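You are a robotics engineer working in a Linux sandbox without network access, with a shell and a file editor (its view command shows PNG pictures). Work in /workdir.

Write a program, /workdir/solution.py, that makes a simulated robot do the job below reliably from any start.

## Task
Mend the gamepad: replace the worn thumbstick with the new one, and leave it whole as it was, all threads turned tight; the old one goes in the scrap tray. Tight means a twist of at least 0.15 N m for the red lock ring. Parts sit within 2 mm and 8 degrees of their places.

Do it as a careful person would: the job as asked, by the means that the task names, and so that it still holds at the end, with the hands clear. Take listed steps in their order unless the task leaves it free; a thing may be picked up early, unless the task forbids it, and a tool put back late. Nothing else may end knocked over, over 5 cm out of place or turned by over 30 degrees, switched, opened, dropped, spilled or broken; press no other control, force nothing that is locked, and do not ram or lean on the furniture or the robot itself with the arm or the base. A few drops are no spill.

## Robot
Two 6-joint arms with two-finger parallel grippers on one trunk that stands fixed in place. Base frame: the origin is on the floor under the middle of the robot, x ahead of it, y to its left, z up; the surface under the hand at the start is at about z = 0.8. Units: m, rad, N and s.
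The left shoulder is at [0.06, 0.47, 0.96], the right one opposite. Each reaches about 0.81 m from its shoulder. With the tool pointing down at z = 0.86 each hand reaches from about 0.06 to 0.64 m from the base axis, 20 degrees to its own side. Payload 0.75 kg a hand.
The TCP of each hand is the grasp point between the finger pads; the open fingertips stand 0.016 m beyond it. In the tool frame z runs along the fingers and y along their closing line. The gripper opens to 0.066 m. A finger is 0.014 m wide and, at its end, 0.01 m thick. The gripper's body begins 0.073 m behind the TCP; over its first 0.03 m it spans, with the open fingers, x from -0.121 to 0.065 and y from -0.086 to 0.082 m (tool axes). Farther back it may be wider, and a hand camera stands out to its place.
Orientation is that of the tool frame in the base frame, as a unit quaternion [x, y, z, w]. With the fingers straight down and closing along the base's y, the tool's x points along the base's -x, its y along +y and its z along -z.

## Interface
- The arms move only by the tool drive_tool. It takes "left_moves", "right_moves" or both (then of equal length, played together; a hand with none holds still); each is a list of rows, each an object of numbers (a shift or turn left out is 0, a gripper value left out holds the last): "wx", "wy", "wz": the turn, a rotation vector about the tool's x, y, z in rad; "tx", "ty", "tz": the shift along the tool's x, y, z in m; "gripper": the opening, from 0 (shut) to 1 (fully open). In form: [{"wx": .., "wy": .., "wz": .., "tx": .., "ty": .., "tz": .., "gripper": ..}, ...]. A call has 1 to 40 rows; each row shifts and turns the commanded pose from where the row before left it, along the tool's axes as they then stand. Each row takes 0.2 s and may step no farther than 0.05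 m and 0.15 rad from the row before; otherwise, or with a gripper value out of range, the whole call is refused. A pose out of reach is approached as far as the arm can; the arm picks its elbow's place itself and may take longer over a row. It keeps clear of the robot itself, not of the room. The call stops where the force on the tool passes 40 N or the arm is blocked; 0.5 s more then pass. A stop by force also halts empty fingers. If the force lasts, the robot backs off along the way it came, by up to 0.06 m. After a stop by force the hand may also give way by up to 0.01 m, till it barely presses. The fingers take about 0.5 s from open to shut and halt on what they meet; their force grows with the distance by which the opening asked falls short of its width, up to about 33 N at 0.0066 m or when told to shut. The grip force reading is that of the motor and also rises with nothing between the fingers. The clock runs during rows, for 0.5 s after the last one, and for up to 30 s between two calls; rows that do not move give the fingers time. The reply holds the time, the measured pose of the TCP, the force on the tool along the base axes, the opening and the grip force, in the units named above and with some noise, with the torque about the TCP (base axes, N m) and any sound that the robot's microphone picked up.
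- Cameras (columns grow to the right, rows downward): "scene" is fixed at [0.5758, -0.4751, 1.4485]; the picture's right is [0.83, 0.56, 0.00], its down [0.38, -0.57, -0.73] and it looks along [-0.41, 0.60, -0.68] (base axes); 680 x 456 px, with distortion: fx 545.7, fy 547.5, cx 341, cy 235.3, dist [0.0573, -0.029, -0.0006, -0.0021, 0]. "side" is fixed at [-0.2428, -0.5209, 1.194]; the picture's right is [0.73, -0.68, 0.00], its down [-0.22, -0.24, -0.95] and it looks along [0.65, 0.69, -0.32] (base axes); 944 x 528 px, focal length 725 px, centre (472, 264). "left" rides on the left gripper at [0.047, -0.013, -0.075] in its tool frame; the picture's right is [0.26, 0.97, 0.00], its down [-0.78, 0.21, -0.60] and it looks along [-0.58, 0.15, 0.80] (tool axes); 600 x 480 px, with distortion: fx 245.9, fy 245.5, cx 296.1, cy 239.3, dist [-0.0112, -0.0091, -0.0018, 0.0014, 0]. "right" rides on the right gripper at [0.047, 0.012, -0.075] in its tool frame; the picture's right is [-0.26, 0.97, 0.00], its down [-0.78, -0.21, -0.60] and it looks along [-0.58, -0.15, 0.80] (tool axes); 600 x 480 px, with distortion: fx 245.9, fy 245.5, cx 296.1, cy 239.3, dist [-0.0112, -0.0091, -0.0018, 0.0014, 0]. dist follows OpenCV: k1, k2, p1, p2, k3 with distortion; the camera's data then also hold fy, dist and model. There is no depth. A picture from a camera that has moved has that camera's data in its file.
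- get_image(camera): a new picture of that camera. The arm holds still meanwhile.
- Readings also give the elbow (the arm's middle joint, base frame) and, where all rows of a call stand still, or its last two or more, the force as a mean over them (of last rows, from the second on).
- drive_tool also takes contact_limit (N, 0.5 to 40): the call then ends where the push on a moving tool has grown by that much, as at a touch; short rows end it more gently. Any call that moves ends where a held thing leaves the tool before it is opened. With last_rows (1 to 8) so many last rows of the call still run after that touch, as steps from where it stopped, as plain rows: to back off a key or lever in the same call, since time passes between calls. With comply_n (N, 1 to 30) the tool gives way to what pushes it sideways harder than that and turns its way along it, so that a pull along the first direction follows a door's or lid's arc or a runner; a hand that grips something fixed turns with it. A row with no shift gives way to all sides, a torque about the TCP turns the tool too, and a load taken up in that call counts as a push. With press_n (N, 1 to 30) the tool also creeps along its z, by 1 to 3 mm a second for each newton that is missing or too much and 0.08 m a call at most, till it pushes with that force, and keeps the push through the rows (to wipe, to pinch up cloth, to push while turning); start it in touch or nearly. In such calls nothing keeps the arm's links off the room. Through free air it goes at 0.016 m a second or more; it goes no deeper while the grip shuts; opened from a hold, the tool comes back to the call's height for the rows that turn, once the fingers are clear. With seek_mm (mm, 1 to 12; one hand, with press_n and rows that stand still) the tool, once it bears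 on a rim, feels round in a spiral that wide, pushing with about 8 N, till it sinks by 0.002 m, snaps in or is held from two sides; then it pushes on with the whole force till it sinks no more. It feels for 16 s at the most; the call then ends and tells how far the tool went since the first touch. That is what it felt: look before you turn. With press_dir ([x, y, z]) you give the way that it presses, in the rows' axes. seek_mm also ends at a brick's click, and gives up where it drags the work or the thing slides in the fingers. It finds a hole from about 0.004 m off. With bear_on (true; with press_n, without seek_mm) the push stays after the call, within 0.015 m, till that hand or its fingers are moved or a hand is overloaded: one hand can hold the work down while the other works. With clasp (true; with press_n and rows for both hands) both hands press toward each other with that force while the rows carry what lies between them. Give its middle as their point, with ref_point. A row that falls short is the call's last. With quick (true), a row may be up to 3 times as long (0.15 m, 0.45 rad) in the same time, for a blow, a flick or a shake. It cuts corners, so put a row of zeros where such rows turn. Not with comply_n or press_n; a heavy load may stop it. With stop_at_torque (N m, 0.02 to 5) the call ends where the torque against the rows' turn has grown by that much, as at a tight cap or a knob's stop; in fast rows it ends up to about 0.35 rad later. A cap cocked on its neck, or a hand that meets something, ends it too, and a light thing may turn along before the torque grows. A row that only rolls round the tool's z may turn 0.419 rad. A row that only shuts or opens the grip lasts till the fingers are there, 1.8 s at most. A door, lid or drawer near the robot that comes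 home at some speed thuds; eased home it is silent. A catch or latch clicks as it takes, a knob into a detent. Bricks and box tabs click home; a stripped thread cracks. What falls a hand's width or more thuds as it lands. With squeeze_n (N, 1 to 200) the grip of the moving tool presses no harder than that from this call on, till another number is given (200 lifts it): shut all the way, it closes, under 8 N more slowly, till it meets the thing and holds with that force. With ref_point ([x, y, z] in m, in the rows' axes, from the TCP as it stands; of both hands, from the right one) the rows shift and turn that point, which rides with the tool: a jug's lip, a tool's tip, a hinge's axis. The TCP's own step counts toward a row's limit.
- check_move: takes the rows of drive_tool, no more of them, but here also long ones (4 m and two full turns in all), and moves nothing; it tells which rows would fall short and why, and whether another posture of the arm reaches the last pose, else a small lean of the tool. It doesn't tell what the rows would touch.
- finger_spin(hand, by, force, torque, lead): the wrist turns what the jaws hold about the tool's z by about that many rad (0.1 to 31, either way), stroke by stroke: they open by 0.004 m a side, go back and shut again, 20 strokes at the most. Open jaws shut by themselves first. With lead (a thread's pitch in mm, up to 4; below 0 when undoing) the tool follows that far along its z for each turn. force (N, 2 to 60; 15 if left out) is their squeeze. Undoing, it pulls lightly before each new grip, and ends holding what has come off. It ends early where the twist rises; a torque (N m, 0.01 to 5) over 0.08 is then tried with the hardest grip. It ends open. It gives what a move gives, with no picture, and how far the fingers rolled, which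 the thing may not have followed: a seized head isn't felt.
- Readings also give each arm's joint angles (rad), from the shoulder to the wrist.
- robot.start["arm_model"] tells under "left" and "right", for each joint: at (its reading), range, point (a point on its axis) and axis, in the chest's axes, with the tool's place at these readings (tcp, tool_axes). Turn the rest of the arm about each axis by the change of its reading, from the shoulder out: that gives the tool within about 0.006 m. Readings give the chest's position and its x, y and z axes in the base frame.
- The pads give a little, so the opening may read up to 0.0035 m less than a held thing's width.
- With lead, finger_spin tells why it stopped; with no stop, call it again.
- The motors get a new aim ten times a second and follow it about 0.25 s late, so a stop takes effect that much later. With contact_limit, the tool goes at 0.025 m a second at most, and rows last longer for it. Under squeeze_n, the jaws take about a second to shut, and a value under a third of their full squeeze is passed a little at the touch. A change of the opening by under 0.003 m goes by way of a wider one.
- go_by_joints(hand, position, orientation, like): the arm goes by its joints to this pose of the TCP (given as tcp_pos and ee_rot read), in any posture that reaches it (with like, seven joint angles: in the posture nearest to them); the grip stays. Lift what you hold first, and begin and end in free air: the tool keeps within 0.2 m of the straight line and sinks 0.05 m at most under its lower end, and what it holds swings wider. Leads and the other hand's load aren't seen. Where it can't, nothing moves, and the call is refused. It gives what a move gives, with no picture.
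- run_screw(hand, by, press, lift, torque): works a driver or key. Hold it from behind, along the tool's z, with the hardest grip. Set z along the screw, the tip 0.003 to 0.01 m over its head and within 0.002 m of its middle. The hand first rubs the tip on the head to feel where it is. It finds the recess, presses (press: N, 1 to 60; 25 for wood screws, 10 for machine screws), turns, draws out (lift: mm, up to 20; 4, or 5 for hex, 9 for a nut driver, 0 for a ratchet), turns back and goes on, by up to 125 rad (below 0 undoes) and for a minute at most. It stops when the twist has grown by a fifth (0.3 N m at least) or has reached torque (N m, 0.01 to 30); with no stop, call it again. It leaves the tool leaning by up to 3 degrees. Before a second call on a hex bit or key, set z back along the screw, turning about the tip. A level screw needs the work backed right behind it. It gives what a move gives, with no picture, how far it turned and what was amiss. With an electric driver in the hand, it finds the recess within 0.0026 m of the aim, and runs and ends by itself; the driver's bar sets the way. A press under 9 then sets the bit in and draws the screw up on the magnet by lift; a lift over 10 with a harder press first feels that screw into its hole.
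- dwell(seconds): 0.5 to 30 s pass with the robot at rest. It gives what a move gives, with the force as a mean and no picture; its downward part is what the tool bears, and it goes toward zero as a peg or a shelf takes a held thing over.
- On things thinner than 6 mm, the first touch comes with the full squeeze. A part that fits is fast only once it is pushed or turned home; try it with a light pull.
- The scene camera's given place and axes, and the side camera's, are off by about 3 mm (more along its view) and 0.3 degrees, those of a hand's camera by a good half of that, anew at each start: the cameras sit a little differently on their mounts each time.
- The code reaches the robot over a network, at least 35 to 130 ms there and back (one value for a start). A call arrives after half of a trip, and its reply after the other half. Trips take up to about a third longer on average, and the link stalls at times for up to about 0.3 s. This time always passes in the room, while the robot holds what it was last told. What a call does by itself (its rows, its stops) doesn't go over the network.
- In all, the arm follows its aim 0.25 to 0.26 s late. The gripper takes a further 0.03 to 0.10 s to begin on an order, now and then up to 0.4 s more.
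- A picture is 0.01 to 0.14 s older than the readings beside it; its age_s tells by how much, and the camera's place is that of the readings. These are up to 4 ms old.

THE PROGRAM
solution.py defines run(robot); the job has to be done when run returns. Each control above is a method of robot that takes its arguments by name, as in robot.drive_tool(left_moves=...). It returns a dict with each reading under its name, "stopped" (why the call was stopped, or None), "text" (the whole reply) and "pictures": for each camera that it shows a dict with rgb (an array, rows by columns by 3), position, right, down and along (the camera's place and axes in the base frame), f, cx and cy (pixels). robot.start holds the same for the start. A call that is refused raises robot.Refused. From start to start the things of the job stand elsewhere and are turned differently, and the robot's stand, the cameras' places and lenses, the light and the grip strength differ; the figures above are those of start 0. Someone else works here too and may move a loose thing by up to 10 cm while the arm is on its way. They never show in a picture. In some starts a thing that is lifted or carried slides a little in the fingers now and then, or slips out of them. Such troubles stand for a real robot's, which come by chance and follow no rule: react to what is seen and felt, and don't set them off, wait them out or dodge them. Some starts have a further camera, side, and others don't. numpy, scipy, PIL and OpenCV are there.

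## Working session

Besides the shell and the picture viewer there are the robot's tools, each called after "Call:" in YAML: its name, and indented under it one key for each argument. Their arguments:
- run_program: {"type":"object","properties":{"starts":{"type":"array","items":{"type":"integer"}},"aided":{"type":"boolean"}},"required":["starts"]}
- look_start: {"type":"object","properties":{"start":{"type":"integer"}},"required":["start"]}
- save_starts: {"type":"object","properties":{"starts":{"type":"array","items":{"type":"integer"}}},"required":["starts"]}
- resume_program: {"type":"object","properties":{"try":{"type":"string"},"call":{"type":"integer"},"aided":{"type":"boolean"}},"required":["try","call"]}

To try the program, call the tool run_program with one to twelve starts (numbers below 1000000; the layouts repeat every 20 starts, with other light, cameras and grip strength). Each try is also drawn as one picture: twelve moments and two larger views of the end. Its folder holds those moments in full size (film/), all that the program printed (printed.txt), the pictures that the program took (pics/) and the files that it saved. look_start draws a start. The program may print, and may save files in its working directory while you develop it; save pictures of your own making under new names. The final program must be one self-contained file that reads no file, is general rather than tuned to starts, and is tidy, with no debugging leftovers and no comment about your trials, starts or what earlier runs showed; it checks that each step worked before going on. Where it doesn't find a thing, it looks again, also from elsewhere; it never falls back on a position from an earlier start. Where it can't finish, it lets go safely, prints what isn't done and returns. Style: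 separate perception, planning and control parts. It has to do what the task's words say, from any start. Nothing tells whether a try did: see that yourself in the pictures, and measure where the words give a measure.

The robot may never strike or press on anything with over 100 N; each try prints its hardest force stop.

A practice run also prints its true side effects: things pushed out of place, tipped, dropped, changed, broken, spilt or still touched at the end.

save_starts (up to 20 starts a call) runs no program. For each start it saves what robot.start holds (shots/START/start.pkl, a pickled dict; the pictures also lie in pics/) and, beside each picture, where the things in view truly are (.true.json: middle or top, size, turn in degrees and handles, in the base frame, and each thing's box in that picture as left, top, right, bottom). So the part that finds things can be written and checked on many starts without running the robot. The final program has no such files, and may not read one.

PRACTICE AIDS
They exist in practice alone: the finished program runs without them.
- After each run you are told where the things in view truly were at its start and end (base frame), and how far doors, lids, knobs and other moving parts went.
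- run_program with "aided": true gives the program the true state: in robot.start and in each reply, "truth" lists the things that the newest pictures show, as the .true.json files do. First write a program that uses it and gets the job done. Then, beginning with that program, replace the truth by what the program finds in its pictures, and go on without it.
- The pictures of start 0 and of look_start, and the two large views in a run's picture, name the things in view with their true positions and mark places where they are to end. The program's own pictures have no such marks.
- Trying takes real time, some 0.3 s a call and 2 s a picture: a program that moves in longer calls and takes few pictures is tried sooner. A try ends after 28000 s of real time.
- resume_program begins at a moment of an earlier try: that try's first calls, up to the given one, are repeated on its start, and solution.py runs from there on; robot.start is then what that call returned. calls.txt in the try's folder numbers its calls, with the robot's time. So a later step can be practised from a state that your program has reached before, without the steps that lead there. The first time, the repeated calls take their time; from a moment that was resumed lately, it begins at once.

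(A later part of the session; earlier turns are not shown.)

```bash
cd /workdir; cat src/g_skills.py
```

```text
# ======================================================================================
# Skills: what the hands can do, guided by their cameras
# ======================================================================================

# How a thing is brought down: the heights over its place at which it enters something narrow, how
# closely it is lined up there, the height it is steered to, and the one under which it has arrived.
Descent = namedtuple("Descent", "gates within aim arrived")
ONTO_TABLE = Descent((10.0,), 2.0, -10.0, 13.0)
HOVER = 2.7
DITHER = place(turn(Z, 2.4 * np.arange(10)), (1, 0, 0)) * np.r_[0, 0, np.linspace(0.9, 1.9, 8)][:, None]    # a spiral
ACROSS = np.array([np.pi, -np.pi]) / 2        # the spins with which the fingers close along a thing's x
STICK_LEANS = (0, 15, 30, 45, 55, 75, 90, 105, 120)
CAP_GRIPS = leaning_grips(STICK_WIDTH, circle(4), STICK_LEANS[:5], 36.0, 8.0, 0.0)
BODY_GRIPS = leaning_grips(STICK_WIDTH, circle(4), STICK_LEANS, 17.0, 0.0, 0.0, lift=3.7)     # clear of the well's rim
ROUGH_GRIPS = joined(BODY_GRIPS, leaning_grips(STICK_WIDTH, circle(4), STICK_LEANS, 14.5, 0.0, 0.2),
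                     leaning_grips(STICK_WIDTH, circle(4), STICK_LEANS, 12.0, -2.0, 0.4),
                     leaning_grips(STICK_WIDTH, circle(8), STICK_LEANS, 36.5, 3.0, 1.0))
SEATED_COVER_GRIPS = upright_grips(2 * COVER_RADIUS, ACROSS, 4.5)
COVER_GRIPS = joined(SEATED_COVER_GRIPS, leaning_grips(2 * COVER_RADIUS, ACROSS, (20, 38), 7.5, 3.0, 2.0))
OVERTURNED_COVER_GRIPS = from_beneath(COVER_GRIPS, COVER_HEIGHT)
COVER_RIM_GRIPS = rim_grips([turn(Z, end) @ frame((*WELL, 0)) @ turn(Z, way * DEG)
                             for end in circle(2) for way in range(-90, 91, 45)], COVER_RADIUS, COVER_HEIGHT)
RING_GRIPS = joined(upright_grips(2 * RING_RADIUS, circle(12), 3.0),
                    leaning_grips(2 * RING_RADIUS, circle(12), (20, 38), 5.8, 2.5, 2.0))
OVERTURNED_RING_GRIPS = from_beneath(leaning_grips(2 * RING_RADIUS, circle(12), (38,), 5.8, 2.5, 0.0), RING_HEIGHT)
RING_RIM_GRIPS = rim_grips(turn(Z, circle(12)), RING_RADIUS, RING_HEIGHT)
STROKE = 96 * DEG         # as far as the fingers can go round the ring without meeting the trackball's retainer
RING_SPARE = 8.0
THREAD_TURNS = 2.1
TIGHT = 0.25              # N m, with a margin over what is asked


class Skills:
    def __init__(self, bench):
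        self.bench, self.rig, self.pad, self.ring = bench, bench.rig, bench.pad, bench.ring
        self.wound, self.resisting = THREAD_TURNS, False      # the ring's turns on its thread, and whether it ran up
        self.shunned = []                                     # poses of a hand that were blocked or gave no view

    @property
    def worker(self):
        """The arm that does what needs an upright hand over the thumbstick's well."""
        return self.bench.nearest(place(self.pad.pose, (*WELL, 0)))

    def overturned(self, thing):
        """Whether the cover or the ring lies upside down, or was picked up so."""
        arm = self.rig.holder(thing)
        return thing in (self.bench.cover, self.ring) and slant(DOWN @ arm.held if arm else thing.pose) > np.pi / 2

    def grips(self, thing, to_seat=False):
        """The sets of grips for a thing: to set it in, to take it off its seat, or else just to move it."""
        if self.overturned(thing) and not to_seat:
            return [OVERTURNED_RING_GRIPS if thing is self.ring else OVERTURNED_COVER_GRIPS]
        if thing is self.ring:
            setting, taking, moving = [RING_GRIPS], [RING_GRIPS], [RING_GRIPS, RING_RIM_GRIPS]
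        elif thing is self.bench.cover:
            setting, taking, moving = [COVER_GRIPS], [SEATED_COVER_GRIPS], [COVER_GRIPS, COVER_RIM_GRIPS]
        else:
            setting, taking, moving = [seen_from_aside(BODY_GRIPS)], [CAP_GRIPS], [ROUGH_GRIPS]
        return setting if to_seat else taking if self.bench.rests_at_seat(thing) else moving

    # ---- picking up

    def plan(self, thing, places, costs, surcharges, to_seat=False):
        """The arm, the set of grips and the number in it that best suit where a thing is and where it may go.

        surcharges holds for each arm a further cost of its grips. Only to move a thing aside may the
        fingers brush others.
        """
        least_bend, offers = FIRM_BEND if to_seat else LEAST_BEND, []
        resting = raised(thing.pose, max(0, -place(thing.pose, thing.points)[:, Z].min()))
        self.bench.furnish(thing)
        for (arm, surcharge), grips in product(surcharges.items(), self.grips(thing, to_seat)):
            takes, opening = resting @ grips.poses, grips.width + SPARE
            own = arm.rating(takes, opening, -2 if self.bench.rests_at_seat(thing) else 0)
            if not to_seat:
                own = np.minimum(own, 6 + arm.rating(takes, opening, -4))
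            own += grips.costs + surcharge + 5 * repeats(takes, self.shunned)
            for number in np.argsort(own)[:min(10, np.isfinite(own).sum())]:
                puts = places @ grips.poses[number]
                cost = arm.cheapest(puts, costs + own[number], takes[number], opening, -2, least_bend, alone=True)[0]
                offers.append((cost + arm.detour(takes[number], arm.pose), arm, grips, number))
        self.bench.furnish()
        cost, arm, grips, number = min(offers, key=lambda offer: offer[0], default=(np.inf, None, None, None))
        if np.isinf(cost):
            raise Awkward(f"no hand can take the {thing.name} to its place")
        trace("note", "plan", thing.name, arm.side, cost, grips.width, thing.pose @ grips.poses[number])
        return arm, grips, number

    def take_hold(self, arm, thing, pose, width, spare=SPARE):
        """Brings the open fingers down to a pose about a thing, looking twice on the way, and shuts them."""
        watched, grip = self.pad if self.bench.rests_at_seat(thing) else thing, inv(thing.pose) @ pose
        arm.set_opening(FULL_OPENING if watched is thing else width + spare)
        arm.travel(arm.above(pose, 35))
        self.bench.sight(arm, watched)
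        arm.settle(raised(thing.pose @ grip, 22), 1.5)
        self.bench.sight(arm, watched)
        pose = thing.pose @ grip
        arm.set_opening(width + spare)
        arm.settle(raised(pose, 12), 1.0)
        if not arm.steer(pose) and arm.miss(pose)[Z] < -2:
            self.shunned.append(pose)
            arm.rise()
            raise Awkward(f"something is in the way of the fingers at the {thing.name}")
        self.close_on(arm, thing, pose, width)

    @staticmethod
    def close_on(arm, thing, pose, width):
        """Shuts the fingers at a pose; a thing that they span gives way along their closing line."""
        arm.settle(pose, 0.8, 2)
        arm.grip(thing, width)
        if width > RIM_WIDTH:
            arm.held[Y, 3] -= place(arm.held, thing.middle)[Y]
        trace("truth", thing.name)

    def fetch(self, thing, places, costs, to_seat=False):
        """The arm that holds a thing, after picking it up if need be."""
        arm = self.rig.holder(thing)
        if arm is None:
            arm, grips, number = self.plan(thing, places, costs, dict.fromkeys(self.rig.arms, 0.0), to_seat)
            self.rig.other(arm).park()
            self.take_hold(arm, thing, thing.pose @ grips.poses[number], grips.width)
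            self.bench.furnish()
            arm.line(raised(arm.pose, 20), pace=3)
            arm.rise()
        return arm

    def draw_out(self, arm, clear):
        """Lifts the held part off its seat, and on until it is so high; tells whether it left the gamepad behind."""
        part, start, pad_at_rest = arm.thing, arm.pose, self.pad.pose

        def measure():
            self.bench.sight(arm, self.pad)
            trace("note", "drawn", self.bench.offset(part)[1], "pad lifted", (self.pad.pose - pad_at_rest)[Z, 3])
            drawn, lifted = self.bench.offset(part)[1], (self.pad.pose - pad_at_rest)[Z, 3]
            return drawn, lifted > 2.5 + max(0, drawn) / 3

        def over_seat(level):
            return frame(place(self.pad.pose @ part.seat, level * UP), part.pose[:3, :3]) @ inv(arm.held)

        part.pose = arm.pose @ arm.held
        loosened = raised(start, np.clip(7.5 - self.bench.offset(part)[1], 2, 7))
        for pull in (1, 10, 14):
            arm.line(loosened, force=pull, pace=2)
            height, pad_lifted = measure()
            if height > 5.5 or pad_lifted:
                break
        for _ in range(4):
            if 5 < height < clear - 2 and not pad_lifted:
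                arm.settle(over_seat(height), 0.6, 2)
                arm.steer(over_seat(clear), way=1)
                height, pad_lifted = measure()
        if height < clear - 2 or pad_lifted:
            arm.line(start, force=0, pace=2)
            self.pad.pose = pad_at_rest
            return False
        self.bench.furnish()
        return True

    def help_for(self, puller, part, stances):
        """For each grip on a part, the costs of the stances in which the other hand could hold the gamepad down."""
        helper, grips = self.rig.other(puller), self.grips(part)[0]
        takes, poses = part.pose @ grips.poses, self.pad.pose @ stances
        costs = helper.effort(raised(poses, -15)) / 2 + 5 * repeats(poses, self.shunned)
        within = np.isfinite(costs)
        table = np.full((len(takes), len(poses)), np.inf)
        if within.any():
            costs[within] += helper.tightness(poses[within], 0, -4, alone=True)
            for row, take in zip(table, takes):
                if np.isfinite(puller.effort(take)):
                    near = crowding(take, grips.width + SPARE, poses[within], 12 - self.rig.leeway)
                    row[within] = costs[within] + near
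        return table

    def hold_down(self, arm, stance):
        """Leans on the gamepad's shell with the shut fingers."""
        trace("note", "hold", arm.side, stance)
        arm.set_opening(FULL_OPENING)
        arm.travel(arm.above(self.pad.pose @ stance))
        try:
            self.bench.sight(arm, self.pad)
        except Trouble:
            self.shunned.append(self.pad.pose @ stance)
            raise
        arm.set_opening(0)
        arm.press(self.pad.pose @ stance, 12)

    def pull_off(self, part, hold_points, places, costs, clear):
        """One hand holds the gamepad down while the other pulls a part out of it."""
        self.bench.furnish()
        stances = holding_stances(hold_points)
        helps = {arm: self.help_for(arm, part, stances) for arm in self.rig.arms}
        puller, grips, number = self.plan(part, places, costs, {arm: table.min(1) for arm, table in helps.items()})
        helper = self.rig.other(puller)
        puller.park()
        self.hold_down(helper, stances[helps[puller][number].argmin()])
        try:
            self.take_hold(puller, part, part.pose @ grips.poses[number], grips.width)
            if not self.draw_out(puller, clear):
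                puller.release()
                raise Trouble(f"the {part.name} did not come free")
        finally:
            helper.line(raised(backed(helper.pose, 12), 8), pace=4)
            helper.line(raised(backed(helper.pose, 50), 10))
            helper.park()
        puller.rise()

    # ---- putting down

    def line_up(self, arm, goal, gate, within, watched):
        """Hovers over a gate, looking and correcting until the held thing would pass it.

        A part that stays under the gate and lifts the gamepad has caught there, so it is not raised any further.
        """
        pad_at_rest = self.pad.pose
        for _ in range(5):
            arm.settle(frame(HOVER * arm.arc) @ goal(gate), within, pace=6)
            self.bench.sight(arm, *watched)
            if arm.miss(goal(gate))[Z] > 1 and (self.pad.pose - pad_at_rest)[Z, 3] > 1:
                trace("note", "PAD LIFTED")
                self.pad.pose = pad_at_rest
                break
            trace("note", "aside", arm.aside(goal(gate)), arm.miss(goal(gate))[Z])
            if norm(arm.aside(goal(gate))) < 1.2 * within:
                break
        trace("truth", arm.thing.name)

    def put(self, arm, base, places, costs, descent):
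        """Brings the held thing down at the best of some places, given on a base or else on the table."""
        watched, shift, height = [base] if base else [], np.zeros(3), np.inf

        def goal(level):
            return frame(shift + level * UP) @ (base.pose if base else np.eye(4)) @ places @ inv(arm.held)

        self.bench.sight(arm)
        self.bench.furnish()
        if not base:    # fingers that stand out under the thing meet the table before it does
            drops = np.clip(-place(goal(0), hand_points(arm.opening + SPARE))[..., Z].min(-1), 0, 12)
            places, costs = frame(drops[:, None] * UP) @ places, costs + drops / 4
        places = places[arm.choose(goal(descent.arrived if base else 1.0), costs, arm.opening + SPARE, -2)]
        arm.travel(arm.above(goal(0), descent.gates[0] + 13))
        self.bench.sight(arm, *watched)
        for shift in DITHER:
            for gate, below in zip(descent.gates, [gate + HOVER for gate in descent.gates[1:]] + [descent.aim]):
                if gate < height + 3 and -arm.miss(goal(0))[Z] > descent.arrived:
                    self.line_up(arm, goal, gate, descent.within, watched)
                    if not arm.steer(frame(-2 * arm.arc) @ goal(gate), by_shoulder=True):
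                        break
                if not arm.steer(goal(below)):
                    break
            self.bench.sight(arm, *watched)
            height = -arm.miss(goal(0))[Z]
            trace("note", "put", arm.thing.name, "height", height, arm.miss(goal(0)))
            trace("truth", arm.thing.name)
            if height < descent.arrived:
                return
        raise Awkward(f"the {arm.thing.name} stuck {height:.0f} mm over its place")

    @staticmethod
    def let_go(arm, lift=22):
        arm.release()
        arm.line(raised(arm.pose, lift), pace=6)

    def table_places(self, thing):
        """Free places on the table, with costs that tell how well the thing could get from there to its seat."""
        self.bench.furnish(thing)
        places, costs = self.rig.room.free_places(thing)
        grips = self.grips(thing, to_seat=True)[0]
        opening = grips.width + SPARE
        seats, onward = raised(self.pad.pose @ thing.seat, 7) @ turn(Z, circle(4)), np.full(len(places), 12.0)
        for arm, (grip, cost) in product(self.rig.arms, zip(grips.poses, grips.costs)):
            at_seat = cost + arm.rating(seats @ grip, opening, -2, FIRM_BEND).min()
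            open_ = onward > at_seat + 0.2
            at_place = arm.rating(places[open_] @ grip, opening, 2, ceiling=onward[open_] - at_seat)
            onward[open_] = np.minimum(onward[open_], at_seat + at_place)
        toppling = (slant(places) < 0.1) * (len(thing.rests) > 1)
        return places, costs + onward / 2 + toppling

    def set_aside(self, thing):
        """Lays a thing on a free part of the table; the cover and the ring the right way up."""
        (places, costs), righting = self.table_places(thing), self.overturned(thing)
        if righting:
            places, costs = righting_places(thing, places, costs)
        arm = self.fetch(thing, places, costs)
        self.put(arm, None, places, costs, ONTO_TABLE)
        self.let_go(arm)
        if righting:
            arm.rise()
            self.bench.seek(thing)
        else:
            self.bench.sight(arm, thing)
        self.bench.furnish()
        trace("truth", thing.name)
        arm.rise()
        if self.overturned(thing):
            raise Trouble(f"the {thing.name} lies upside down")

    def set_in(self, part, spins, descent):
        """Brings a part down on its seat, turned by one of spins(held), and lets go of it there."""
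        try:
            seats = raised(self.pad.pose @ part.seat @ turn(Z, spins(np.eye(4))), descent.arrived)
            arm = self.fetch(part, seats, 0.0, to_seat=True)
            self.put(arm, self.pad, part.seat @ turn(Z, spins(arm.held)), 0.0, descent)
        except Awkward:
            for arm in self.rig.arms:
                arm.rise()
            self.set_aside(part)
            raise
        self.let_go(arm, 28)
        self.inspect(arm, part)
        self.bench.furnish()
        arm.rise()
        if not self.bench.rests_at_seat(part):
            raise Trouble(f"the {part.name} did not stay on its seat")

    def inspect(self, arm, part):
        self.bench.sight(arm, self.pad, part)
        trace("note", "offset", *self.bench.offset(part))
        trace("truth", part.name)

    def push_home(self, part, point, force):
        """Presses on a point of a part with the shut fingers; returns its height over its seat, as felt and seen."""
        arm = self.worker
        self.rig.other(arm).park()
        stances = turn(Z, heading(self.pad.pose) + ACROSS) @ DOWN @ frame(-FINGERTIP)
        stance = stances[arm.choose(frame(place(part.pose, point) + 25 * UP) @ stances, 0.0, 0)]
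        arm.set_opening(FULL_OPENING)
        arm.travel(arm.above(frame(place(part.pose, point)) @ stance, 20))
        self.inspect(arm, part)
        arm.set_opening(0)
        arm.press(frame(place(part.pose, point)) @ stance, force)
        part.pose = raised(part.pose, place(arm.pose, FINGERTIP)[Z] - place(part.pose, point)[Z])
        felt = self.bench.offset(part)[1]
        trace("note", "pressed", *self.bench.offset(part))
        arm.line(raised(arm.pose, 20))
        arm.set_opening(FULL_OPENING)
        self.inspect(arm, part)
        arm.rise()
        return (felt + self.bench.offset(part)[1]) / 2

    def click_in(self, part, point, home):
        """Presses on a part, again and harder if it is nearly home; tells whether it has clicked into its seat.

        A click may go unheard, so a part also counts as home if the harder push leaves it under that height.
        """
        for force in (16, 24):
            height = self.push_home(part, point, force)
            if height < 1.5 if self.rig.latched else height > 4:
                break
        if self.rig.latched and height > 3:
            raise Trouble(f"the {part.name} has clicked, but stands {height:.0f} mm proud")
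        return self.rig.latched or height < home

    # ---- turning

    def turning_grip(self, part, spins, tip_height, angle):
        """Of some upright grips over a part's seat, the one from which the wrist has most room to turn by an angle."""
        poses = self.pad.pose @ part.seat @ upright_grips(0, spins, tip_height).poses
        return poses[abs(self.worker.wrist_at(poses) + angle / 2).argmin()]

    def quarter_turn(self, stick):
        """Turns a stick that stands in the well by its cap, till its next side faces the way that this one should."""
        arm = self.worker
        angle = np.pi / 2 + wrapped(heading(inv(self.pad.pose) @ stick.pose), np.pi / 2)
        self.rig.other(arm).park()
        grip = self.turning_grip(stick, circle(4), self.bench.offset(stick)[1] + 30, angle)
        self.take_hold(arm, stick, grip, STICK_WIDTH)
        arm.roll(angle)
        self.let_go(arm, 25)
        self.inspect(arm, stick)
        arm.rise()

    def grip_ring(self, angle):
        """Takes hold of the seated ring where a stroke by an angle begins."""
        def start():
            return self.turning_grip(self.ring, ACROSS + angle / 2, 3.5, angle)

        arm = self.worker
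        if norm((start() - arm.pose)[:3, 3]) > 8:
            self.rig.other(arm).park()
            self.take_hold(arm, self.ring, start(), RING_GRIPS.width, RING_SPARE)
        else:
            arm.steer(start(), way=1, by_shoulder=True)
            arm.roll(arm.wrist_at(start()) - arm.wrist)
            self.inspect(arm, self.ring)
            self.close_on(arm, self.ring, start(), RING_GRIPS.width)
        return arm

    def unscrew(self):
        """Undoes the ring until it must be free, then tries after each stroke whether it lifts off."""
        self.wound, self.resisting = np.clip(self.wound, 0, THREAD_TURNS), False
        while self.wound > -1.5:
            arm = self.grip_ring(-STROKE)
            self.wound -= STROKE / TURN
            free = self.wound < -0.35
            arm.roll(-STROKE, force=2.0 * free)
            if free and self.draw_out(arm, 23):
                return arm.rise()
            arm.release(RING_SPARE)
        raise Trouble("the lock ring does not come off")

    def screw_on(self):
        """Turns the ring clockwise until it resists, then tries its twist with a fresh grip.

        Tells whether it is tight and home: a ring that resists before it has had its turns is cocked.
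        """
        arm, tight = self.worker, False
        while not tight and self.wound < THREAD_TURNS + 2.2:
            start = self.grip_ring(STROKE).wrist
            if self.resisting:
                tight = self.resisting = arm.wring(TIGHT)
            else:
                self.resisting = not arm.rolls_freely(STROKE, -3.0)
            self.wound += (arm.wrist - start) / TURN
            trace("note", "wound", self.wound)
            trace("truth", self.ring.name)
            arm.release(RING_SPARE)
        arm.line(raised(arm.pose, 20), pace=6)
        self.inspect(arm, self.ring)
        arm.rise()
        return tight and self.wound > THREAD_TURNS - 0.3 and self.bench.offset(self.ring)[1] < 1.5
```

```bash
cd /workdir; cat src/h_job.py src/f_bench.py; cat dev/hooks.py
```

```text
# ======================================================================================
# The job
# ======================================================================================

STICK_DESCENT = Descent((12.4,), 0.5, 3.5, 9.0)           # the board enters the well
RING_DESCENT = Descent((18.4, 4.5), 0.6, 1.0, 4.0)        # the ring passes the stick's cap, then the well's wall
COVER_DESCENT = Descent((16.0, 8.5), 0.7, 0.0, 5.0)       # the cover passes the stick's cap, then the ring
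INTO_TRAY = Descent((9.0,), 2.5, -3.0, 8.0)
TRIES = 9


class Job:
    """The steps of the repair card. Each goes on from whatever state an earlier try of it has left."""

    def __init__(self, robot):
        self.rig = Rig(robot)
        self.bench = bench = Bench(self.rig)
        self.hands = Skills(bench)
        self.pad, self.cover, self.ring, self.worn, self.new = bench.pad, bench.cover, bench.ring, bench.worn, bench.new

    def lay_aside(self, part):
        if self.rig.holder(part) or part.pose[Z, 3] > 8 or slant(part.pose) > 8 * DEG:
            self.hands.set_aside(part)

    def remove_cover(self):
        self.bench.unmount(self.cover)
        if self.bench.rests_at_seat(self.cover):
            self.hands.pull_off(self.cover, HANDLES, *self.hands.table_places(self.cover), 20)
        self.lay_aside(self.cover)

    def remove_ring(self):
        self.bench.unmount(self.ring)
        if self.bench.rests_at_seat(self.ring):
            self.hands.unscrew()
        self.lay_aside(self.ring)

    def scrap_worn_stick(self):
        worn, tray = self.worn, self.bench.tray
        places, costs = tray_places(worn)
        in_tray = raised(tray.pose @ places, INTO_TRAY.arrived)
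        self.bench.unmount(worn)
        if self.bench.rests_at_seat(worn):
            self.hands.pull_off(worn, WAIST + HANDLES[:1], in_tray, costs, 22)
        if not worn.lost:
            try:
                arm = self.hands.fetch(worn, in_tray, costs)
                self.hands.put(arm, tray, places, costs, INTO_TRAY)
            except Awkward:
                self.hands.set_aside(worn)
                raise
            self.hands.let_go(arm, 45)
            worn.lost = True
        if not self.bench.tray_is_filled():
            self.bench.seek(worn)
            raise Trouble("the worn thumbstick is not in the tray")
        self.bench.loose.remove(worn)

    def plug_in_new_stick(self):
        """Which way the plug lies can't be seen from above: a stick that won't go in is given a quarter turn."""
        if not (self.rig.latched or self.bench.rests_at_seat(self.new)):
            self.hands.set_in(self.new, lambda held: circle(4), STICK_DESCENT)
        for number in range(4):
            if number:
                self.hands.quarter_turn(self.new)
            if self.hands.click_in(self.new, STICK_HEIGHT * UP, home=2.8):
                return self.bench.mount(self.new)
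        self.hands.set_aside(self.new)
        raise Trouble("the new thumbstick does not go into its socket")

    def screw_ring_tight(self):
        if not self.bench.rests_at_seat(self.ring):
            self.hands.wound = 0.0
            self.hands.set_in(self.ring, lambda held: ACROSS - heading(inv(held)), RING_DESCENT)
        if not self.hands.screw_on():
            self.hands.unscrew()
            raise Trouble("the lock ring did not run down its thread")
        self.bench.mount(self.ring)

    def press_cover_on(self):
        if not (self.rig.latched or self.bench.rests_at_seat(self.cover)):
            self.hands.set_in(self.cover, lambda held: np.zeros(1), COVER_DESCENT)
        if self.hands.click_in(self.cover, np.array([0, 2, COVER_HEIGHT]), home=0.7):
            return self.bench.mount(self.cover)
        if self.bench.offset(self.cover)[1] > 1.5:
            self.hands.set_aside(self.cover)
        raise Trouble("the cover did not click home")

    # ---- the whole

    def free_hands(self):
        """After trouble: opens the hands, unless they carry something through the air, and lifts them."""
        for arm in self.rig.arms:
            thing = arm.thing
            if arm.parked and not thing:
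                continue
            arm.relax()
            if thing:
                thing.pose, thing.lost = arm.pose @ arm.held, arm.slipped
            if not thing or thing.lost or self.bench.is_at_seat(thing):
                arm.release(RING_SPARE)
                self.bench.furnish()
            arm.rise()

    def find_lost(self):
        for thing in (self.pad, self.bench.tray, self.cover, self.ring, self.new):
            if thing.lost and thing not in self.bench.mounted:
                self.bench.seek(thing)

    def attempt(self, step):
        """Tries a step until it has worked; tells whether it has."""
        for number in range(TRIES):
            self.rig.leeway = np.clip(number - 1, 0, 4)
            try:
                if number:
                    self.free_hands()
                if step != self.bench.look_round:
                    self.find_lost()
                step()
                return True
            except Trouble as trouble:
                print(f"{title(step)}: {trouble}")
                trace("note", "TROUBLE", trouble)
        return False

    def leave(self):
        """Lays down whatever the hands still carry and takes them out of the way."""
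        for arm in self.rig.arms:
            with suppress(Trouble):
                if arm.thing:
                    self.hands.set_aside(arm.thing)
            with suppress(Trouble):
                if arm.thing:
                    arm.steer(raised(arm.pose, -200))
                    arm.release()
                arm.rise()
                arm.park()

    def run(self):
        steps = [self.bench.look_round, self.remove_cover, self.remove_ring, self.scrap_worn_stick,
                 self.plug_in_new_stick, self.screw_ring_tight, self.press_cover_on]
        while steps:
            trace("stage", steps[0].__name__)
            if not self.attempt(steps[0]):
                with suppress(Trouble):
                    self.free_hands()
                break
            steps.pop(0)
        trace("stage", "end")
        self.leave()
        print("Not done: " + ", ".join(map(title, steps)) + "." if steps else "The gamepad is mended.")


def title(step):
    return step.__name__.replace("_", " ")


def run(robot):
    job = Job(robot)
    trace("job", job)
    job.run()
# ======================================================================================
# Keeping track of the table
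# ======================================================================================

WITHIN_REACH = np.array([400.0, 60.0, 800.0])     # the middle of the part of the table that is searched for the gamepad
# From where each hand surveys the table: a point by the gamepad, the camera's bearing and elevation, the distance.
STATIONS = {"left": [((0, 80, 0), 90, 70, 230), ((0, 40, 0), 180, 70, 270),
                     ((30, 40, 0), 0, 75, 270), ((10, -30, 0), -90, 70, 190)],
            "right": [((0, -40, 0), -120, 60, 190), ((0, -150, 0), 180, 70, 270),
                      ((0, -170, 0), -90, 75, 240), ((0, -130, 0), 0, 75, 270)]}


class Bench:
    """What is known of the things on the table, and the looking that keeps it true."""

    def __init__(self, rig):
        self.rig = rig
        self.cover, self.ring, self.worn, self.new = make_parts()
        self.pad, self.tray, self.block, self.card = make_furniture(self.cover)
        self.fixture = fixture_solids(), np.eye(4)
        self.mounted, self.loose = [self.worn, self.ring, self.cover], [self.card, self.tray, self.new, self.block]
        self.veer = 0         # degrees added to the bearings, so that each search looks from other sides

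    def bodies(self, without=None):
        known = [self.pad] + [thing for thing in self.loose if not thing.lost]
        return [self.fixture] + [thing.body for thing in known if thing is not without]

    def furnish(self, without=None):
        """Brings the room up to date. The gamepad goes in a little low, since fingers work right over it."""
        bodies = [thing.body for thing in self.loose if not (thing.lost or thing is without or self.rig.holder(thing))]
        self.rig.room.furnish([self.fixture, (self.pad.solids, raised(self.pad.pose, -4)), *bodies])

    def mount(self, part):
        """From now on a part counts as a piece of the gamepad, and its click no longer matters."""
        self.rig.heard = ""
        self.loose.remove(part)
        self.mounted.append(part)
        self.assemble()

    def unmount(self, part):
        if part in self.mounted:
            self.mounted.remove(part)
            self.loose.append(part)
            part.pose, part.lost = self.pad.pose @ part.seat, False
            self.assemble()

    def assemble(self):
        parts = [solid for part in self.mounted for solid in part.seated_solids()]
        self.pad.solids = shell_solids() + inner_solids() + parts

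    def offset(self, part):
        """A part's distance from the axis of its seat, its height over the seat and its tilt."""
        local = inv(self.pad.pose @ part.seat) @ part.pose
        shift = place(local, part.middle) - part.middle
        return norm(shift[:2]), shift[2], slant(local)

    def is_at_seat(self, part):
        aside, height, tilt = self.offset(part)
        return aside < 5 and height < 10 and tilt < 15 * DEG

    def rests_at_seat(self, part):
        return part.seat is not None and not part.lost and not self.rig.holder(part) and self.is_at_seat(part)

    # ---- the first look round

    def first_pictures(self):
        """The pictures of the start and, if those won't do, new ones with the arms out of the way."""
        pictures = self.rig.robot.start["pictures"]
        names = [name for name in ("scene", "side", "left", "right") if name in pictures]
        yield from (pictures[name] for name in names)
        for arm in self.rig.arms:
            arm.park()
        yield from (self.rig.robot.get_image(camera=name)["pictures"][name] for name in names)

    def locate_pad(self):
        """Finds the gamepad and lays the world frame under it; returns the view that showed it."""
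        pad = self.pad
        for picture in self.first_pictures():
            view = View(picture, camera_pose(picture))
            pose = next(search([view], pad, WITHIN_REACH, pad.cue.stances, pad.cue.span))[1]
            found = fit([view], pad.solids, pose, (10, 10, 3, 0.01, 0.01, 0.2))
            if found.quality > 0.5:
                base = inv(frame(found.pose[:3, 3]) @ turn(Z, heading(found.pose)))
                for arm in self.rig.arms:
                    arm.linkage.base = base
                view.pose, pad.lost = base @ view.pose, False
                return view
        raise Trouble("the gamepad was not found")

    def calibrate(self, arm):
        """Looks at the gamepad from the arm's stations to learn where the arm truly is; returns the views."""
        pad, shots, sightings = self.pad, [], []
        for station in STATIONS[arm.side]:
            view, pose = self.look(arm, *station), np.eye(4)
            if len(sightings) < 2:
                pose = next(search([view], pad, np.zeros(3), turn(Z, np.array([-0.12, 0, 0.12])), (48, 48, 0)))[1]
            found = settle_fit([view], pad.solids, pose, (15, 15, 15, 0.1, 0.1, 0.1), reach=10)
            shots.append((view, arm.q))
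            if found.quality > CLEAR_FIT:
                sightings.append((arm.q, inv(found.pose) @ arm.pose))
                arm.linkage.calibrate(sightings)
                trace("note", arm.side, "pad", found.quality, untwist(found.pose) * np.repeat([1, 1e3], 3))
        if len(sightings) < 2:
            raise Trouble(f"the {arm.side} hand did not see the gamepad")
        for view, q in shots:
            view.pose = arm.linkage.pose(q) @ arm.mount
            view.balance()
        arm.gains = np.median([view.gains * np.ones(3) for view, q in shots], 0)
        return [view for view, q in shots]

    def discover_all(self, views):
        """Looks for each loose thing in the views; one that another hid gets a second chance."""
        stick = self.new
        for thing in 2 * self.loose:
            plugged = thing is self.block and not stick.lost and slant(stick.pose) < 0.1 and stick.pose[Z, 3] > 2
            under_stick = frame(stick.pose[:3, 3] * (1, 1, 0)) @ turn(Z, heading(stick.pose))
            if thing.lost:
                self.discover(views, thing, np.zeros(3), 330, [under_stick] * bool(plugged))
        return not any(thing.lost for thing in self.loose)

    def look_round(self):
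        first = self.locate_pad()
        first.balance()
        views = [first] + self.calibrate(self.rig.right) + self.calibrate(self.rig.left)
        self.assemble()
        if not self.discover_all(views):
            views += self.tour()
            self.discover_all(views)
        for thing in (self.tray, self.new):
            if thing.lost:
                raise Trouble(f"the {thing.name} was not found")
        room = self.rig.room
        room.chart(bare_table(views, room.floor), self.bodies(), room.TALL if self.card.lost else room.SHORT)
        self.furnish()

    # ---- keeping track

    def approach(self, arm, point, bearing, elevation, distance):
        """Brings a hand's camera to where it sees a point from about the given direction."""
        self.rig.other(arm).park()
        if not arm.thing:
            arm.set_opening(FULL_OPENING)
        extra = np.repeat([0, 30, 60, 100], len(tool_poses(point)))
        poses = np.tile(tool_poses(point), (4, 1, 1)) @ frame(-(distance + extra)[:, None] * UP)
        toward = place(poses, arm.mount[:3, 3]) - point
        wish = place(turn(Z, bearing * DEG) @ turn(Y, -elevation * DEG), (1, 0, 0))
        off = np.arccos(np.clip(toward @ wish / norm(toward, axis=1), -1, 1))
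        arm.travel(poses[arm.choose(poses, 2 * off + extra / 60, arm.opening, 10)])

    def look(self, arm, *station):
        self.approach(arm, *station)
        return arm.photograph()

    def tour(self):
        """Views of the whole table from other places than the last ones."""
        self.veer += 45
        return [self.look(arm, point, bearing + self.veer, elevation, distance - 40)
                for arm in self.rig.arms for point, bearing, elevation, distance in STATIONS[arm.side]]

    def nearest(self, point):
        """The arm whose shoulder is nearest to a point."""
        return min(self.rig.arms, key=lambda arm: norm(place(arm.linkage.base, arm.linkage.root[:3, 3]) - point))

    def discover(self, views, thing, centre, reach, guesses=()):
        pose = find(views, thing, centre, reach, self.bodies(thing), guesses)
        if pose is not None:
            thing.seen_at(pose)
        return pose is not None

    def seek(self, thing):
        """Looks for a lost thing about its last place, then all over the table."""
        centre, thing.lost = thing.pose[:3, 3] * (1, 1, 0), True
        over_seat = thing.seat is not None and self.offset(thing)[0] < 15
        guesses = [thing.pose] + ([raised(self.pad.pose @ thing.seat, 2)] if over_seat else [])
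        views = [self.look(self.nearest(centre), centre, bearing + self.veer, 65, 140) for bearing in (90, 180, -90)]
        if not (self.discover(views, thing, centre, 140, guesses)
                or self.discover(views + self.tour(), thing, np.zeros(3), 330)):
            raise Trouble(f"the {thing.name} was not found")
        self.furnish()

    def sight(self, arm, *things):
        """Takes a picture and finds in it anew what the hand holds and the given things."""
        if arm.slipped:
            raise Trouble(f"the {arm.thing.name} has slipped out of the fingers")
        view = arm.photograph()
        if arm.thing:
            arm.thing.pose = arm.pose @ arm.held
            fingertips = arm.pose @ frame(FINGERTIP)
            pose = refit(view, arm.thing, (3, 1, 3, 0.03, 0.12, 0.06), fingertips, self.bodies(arm.thing))
            if pose is not None:
                arm.thing.pose, arm.held = pose, inv(arm.pose) @ pose
        for thing in things:
            spread = (3, 3, 2, 0.02, 0.02, 0.06) if thing in (self.pad, self.tray) else (3, 3, 2, 0.04, 0.04, 0.15)
            pose = refit(view, thing, spread, frame(place(thing.pose, thing.middle)), self.bodies(thing))
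            if pose is None:
                thing.lost = True
                raise Trouble(f"the {thing.name} is not seen where it was")
            riders = [part for part in self.loose if thing is self.pad and self.rests_at_seat(part)]
            for part in riders:
                part.pose = pose @ inv(thing.pose) @ part.pose
            thing.seen_at(pose)
        return view

    def tray_is_filled(self):
        """Looks into the scrap tray, if need be from a second side."""
        centre = self.tray.pose[:3, 3]
        arm = self.nearest(centre)
        for bearing in (180, 90):
            self.approach(arm, centre, bearing, 80, 130)
            area = dull_area(self.sight(arm, self.tray), self.tray)
            trace("note", "tray area", area)
            if area > 120:
                return True
        return False
# ---- development hooks (not part of the final program)
import pickle as _pk, time as _tm, traceback as _tb, os as _os, glob as _gl
DROPS=0; REPLAY=None; UPTO=0; OFFLINE=False; STOP=None
#OPTIONS
np.set_printoptions(precision=1, suppress=True, linewidth=200)
_run=run
def _pack(r):
    r=dict(r)
    if r.get('pictures'): r['pictures']={k:dict(p,rgb=cv2.imencode('.png',p['rgb'])[1]) for k,p in r['pictures'].items()}
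    return r
def _unpack(r):
    r=dict(r)
    if r.get('pictures'): r['pictures']={k:dict(p,rgb=cv2.imdecode(p['rgb'],1)) for k,p in r['pictures'].items()}
    return r
class EndOfLog(BaseException): pass
class Logged:
    def __init__(s,robot,old=None,upto=0):
        s.robot=robot; s.old=old; s.upto=upto; s.n=0; s.truth={}; s.warned=False
        s.Refused=robot.Refused if robot else type('Refused',(Exception,),{})
        s.start=_unpack(old[0][2]) if old else robot.start
        s.log=[('start',{},_pack(s.start))]; s.note(s.start)
    def note(s,r):
        for t in r.get('truth') or []: s.truth[t['name']]=t
        if 'left_tcp_pos' in r: s.last=r
    def __getattr__(s,name):
        def call(**kw):
            s.n+=1
            if s.old and s.n<=s.upto:
                if s.n>=len(s.old): raise EndOfLog()
                nm,okw,r=s.old[s.n]
                if nm!=name or (okw!=kw and not s.warned and not _same(okw,kw)):
                    s.warned=True; _say('REPLAY DIFFERS at',s.n,nm,name)
                    if nm!=name: raise EndOfLog()
                r=_unpack(r)
            elif s.robot is None: raise EndOfLog()
            else: r=getattr(s.robot,name)(**kw)
            s.log.append((name,kw,_pack(r))); s.note(r)
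            if r.get('heard'): _say('HEARD',r['heard'])
            return r
        return call
def _same(a,b):
    if isinstance(a,dict): return a.keys()==b.keys() and all(_same(a[k],b[k]) for k in a)
    if isinstance(a,list): return len(a)==len(b) and all(_same(x,y) for x,y in zip(a,b))
    return abs(a-b)<2e-5 if isinstance(a,float) else a==b
_L=None; _J=None; _OUT=None; _VIEWS=[]; _HOOK=None
def _fmt(x):
    if isinstance(x,(float,np.floating)): return f'{x:.2f}'
    if isinstance(x,np.ndarray) and x.shape==(4,4): return f'{x[:3,3]} h{heading(x)/DEG:.1f} s{slant(x)/DEG:.1f}'
    return str(x)
def _say(*a):
    print(_L.n,*map(_fmt,a),file=_OUT,flush=True)
def trace(kind,*a):
    global _J
    if _HOOK: _HOOK(kind,*a)
    if kind=='job': _J=a[0]
    elif kind=='view': a[0].n=_L.n; a[0].side=a[1].side; a[0].opening=a[1].opening; _VIEWS.append(a[0]) if OFFLINE else None; _say(' pic',a[1].side)
    elif kind=='move':
        arm,force,stopped,goal=a; P=arm.pose; G=arm.linkage.pose(goal); r=_L.last
        _say('  ',arm.side[0],P[:3,3],f'h{wrapped(heading(P)-np.pi)/DEG:.0f} l{lean_of(P)/DEG:.0f}','err',P[:3,3]-G[:3,3],'' if force is None else f'push{force:.0f}','F',np.array(r[arm.side+'_ft_force']),f'op{arm.opening:.1f}',stopped or '')
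    elif kind=='truth':
        t=_L.truth.get({'cover':'black oval cover','lock ring':'red lock ring','gamepad':'white gamepad'}.get(a[0],a[0])); c=_L.start.get('truth') and [x for x in _L.start['truth'] if x['name']=='black oval cover']
        if t and c: _say('TRUTH',a[0],(np.array(t['centre'])-np.r_[c[0]['centre'][:2],.8])*1e3,t['yaw']+90,t['tilt'])
    elif kind=='stage':
        _say('=====',*a); _D['stage']=a[0]
        if STOP and a[0]==STOP: raise EndOfLog()
    else: _say(*a)
_D={}
import sys as _sys
_follow=Arm.follow
def _dropping(self,path,force=None,**o):
    if DROPS and self.thing and _sys._getframe(1).f_code.co_name=='travel' and len(path)>2 and _D.get(_D['stage'],0)<DROPS:
        _D[_D['stage']]=_D.get(_D['stage'],0)+1
        rng=_D.setdefault('rng',np.random.default_rng(int(1e4*sum(_L.start['left_ft_force']))%9973+int(1e4*_L.start['pictures']['scene']['f'])))
        _follow(self,path[:rng.integers(1,len(path)+1)])
        _say('DROP',self.thing.name,self.pose@self.held)
        self.set_opening(self.opening+7); self.set_opening(0)
        raise Stopped('injected: the held thing left the tool')
    return _follow(self,path,force,**o)
Arm.follow=_dropping
def run(robot):
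    global _L,_OUT
    old=_pk.load(open(_gl.glob(f'/workdir/runs/{REPLAY}*/log.pkl')[0] if not REPLAY.endswith('.pkl') else REPLAY,'rb')) if REPLAY else None
    _L=Logged(robot,old,UPTO); _OUT=None if OFFLINE else open('trace.txt','w'); t0=_tm.time(); c0=_tm.process_time()
    try: _run(_L)
    except EndOfLog: pass
    except Exception:
        _tb.print_exc(); _tb.print_exc(file=_OUT) if _OUT else None
    if not OFFLINE:
        _pk.dump(_L.log,open('log.pkl','wb')); print('calls',_L.n,'pics',sum(l[0]=='get_image' for l in _L.log),'real',round(_tm.time()-t0),'cpu',round(_tm.process_time()-c0),'sim',_L.last['t'])
```

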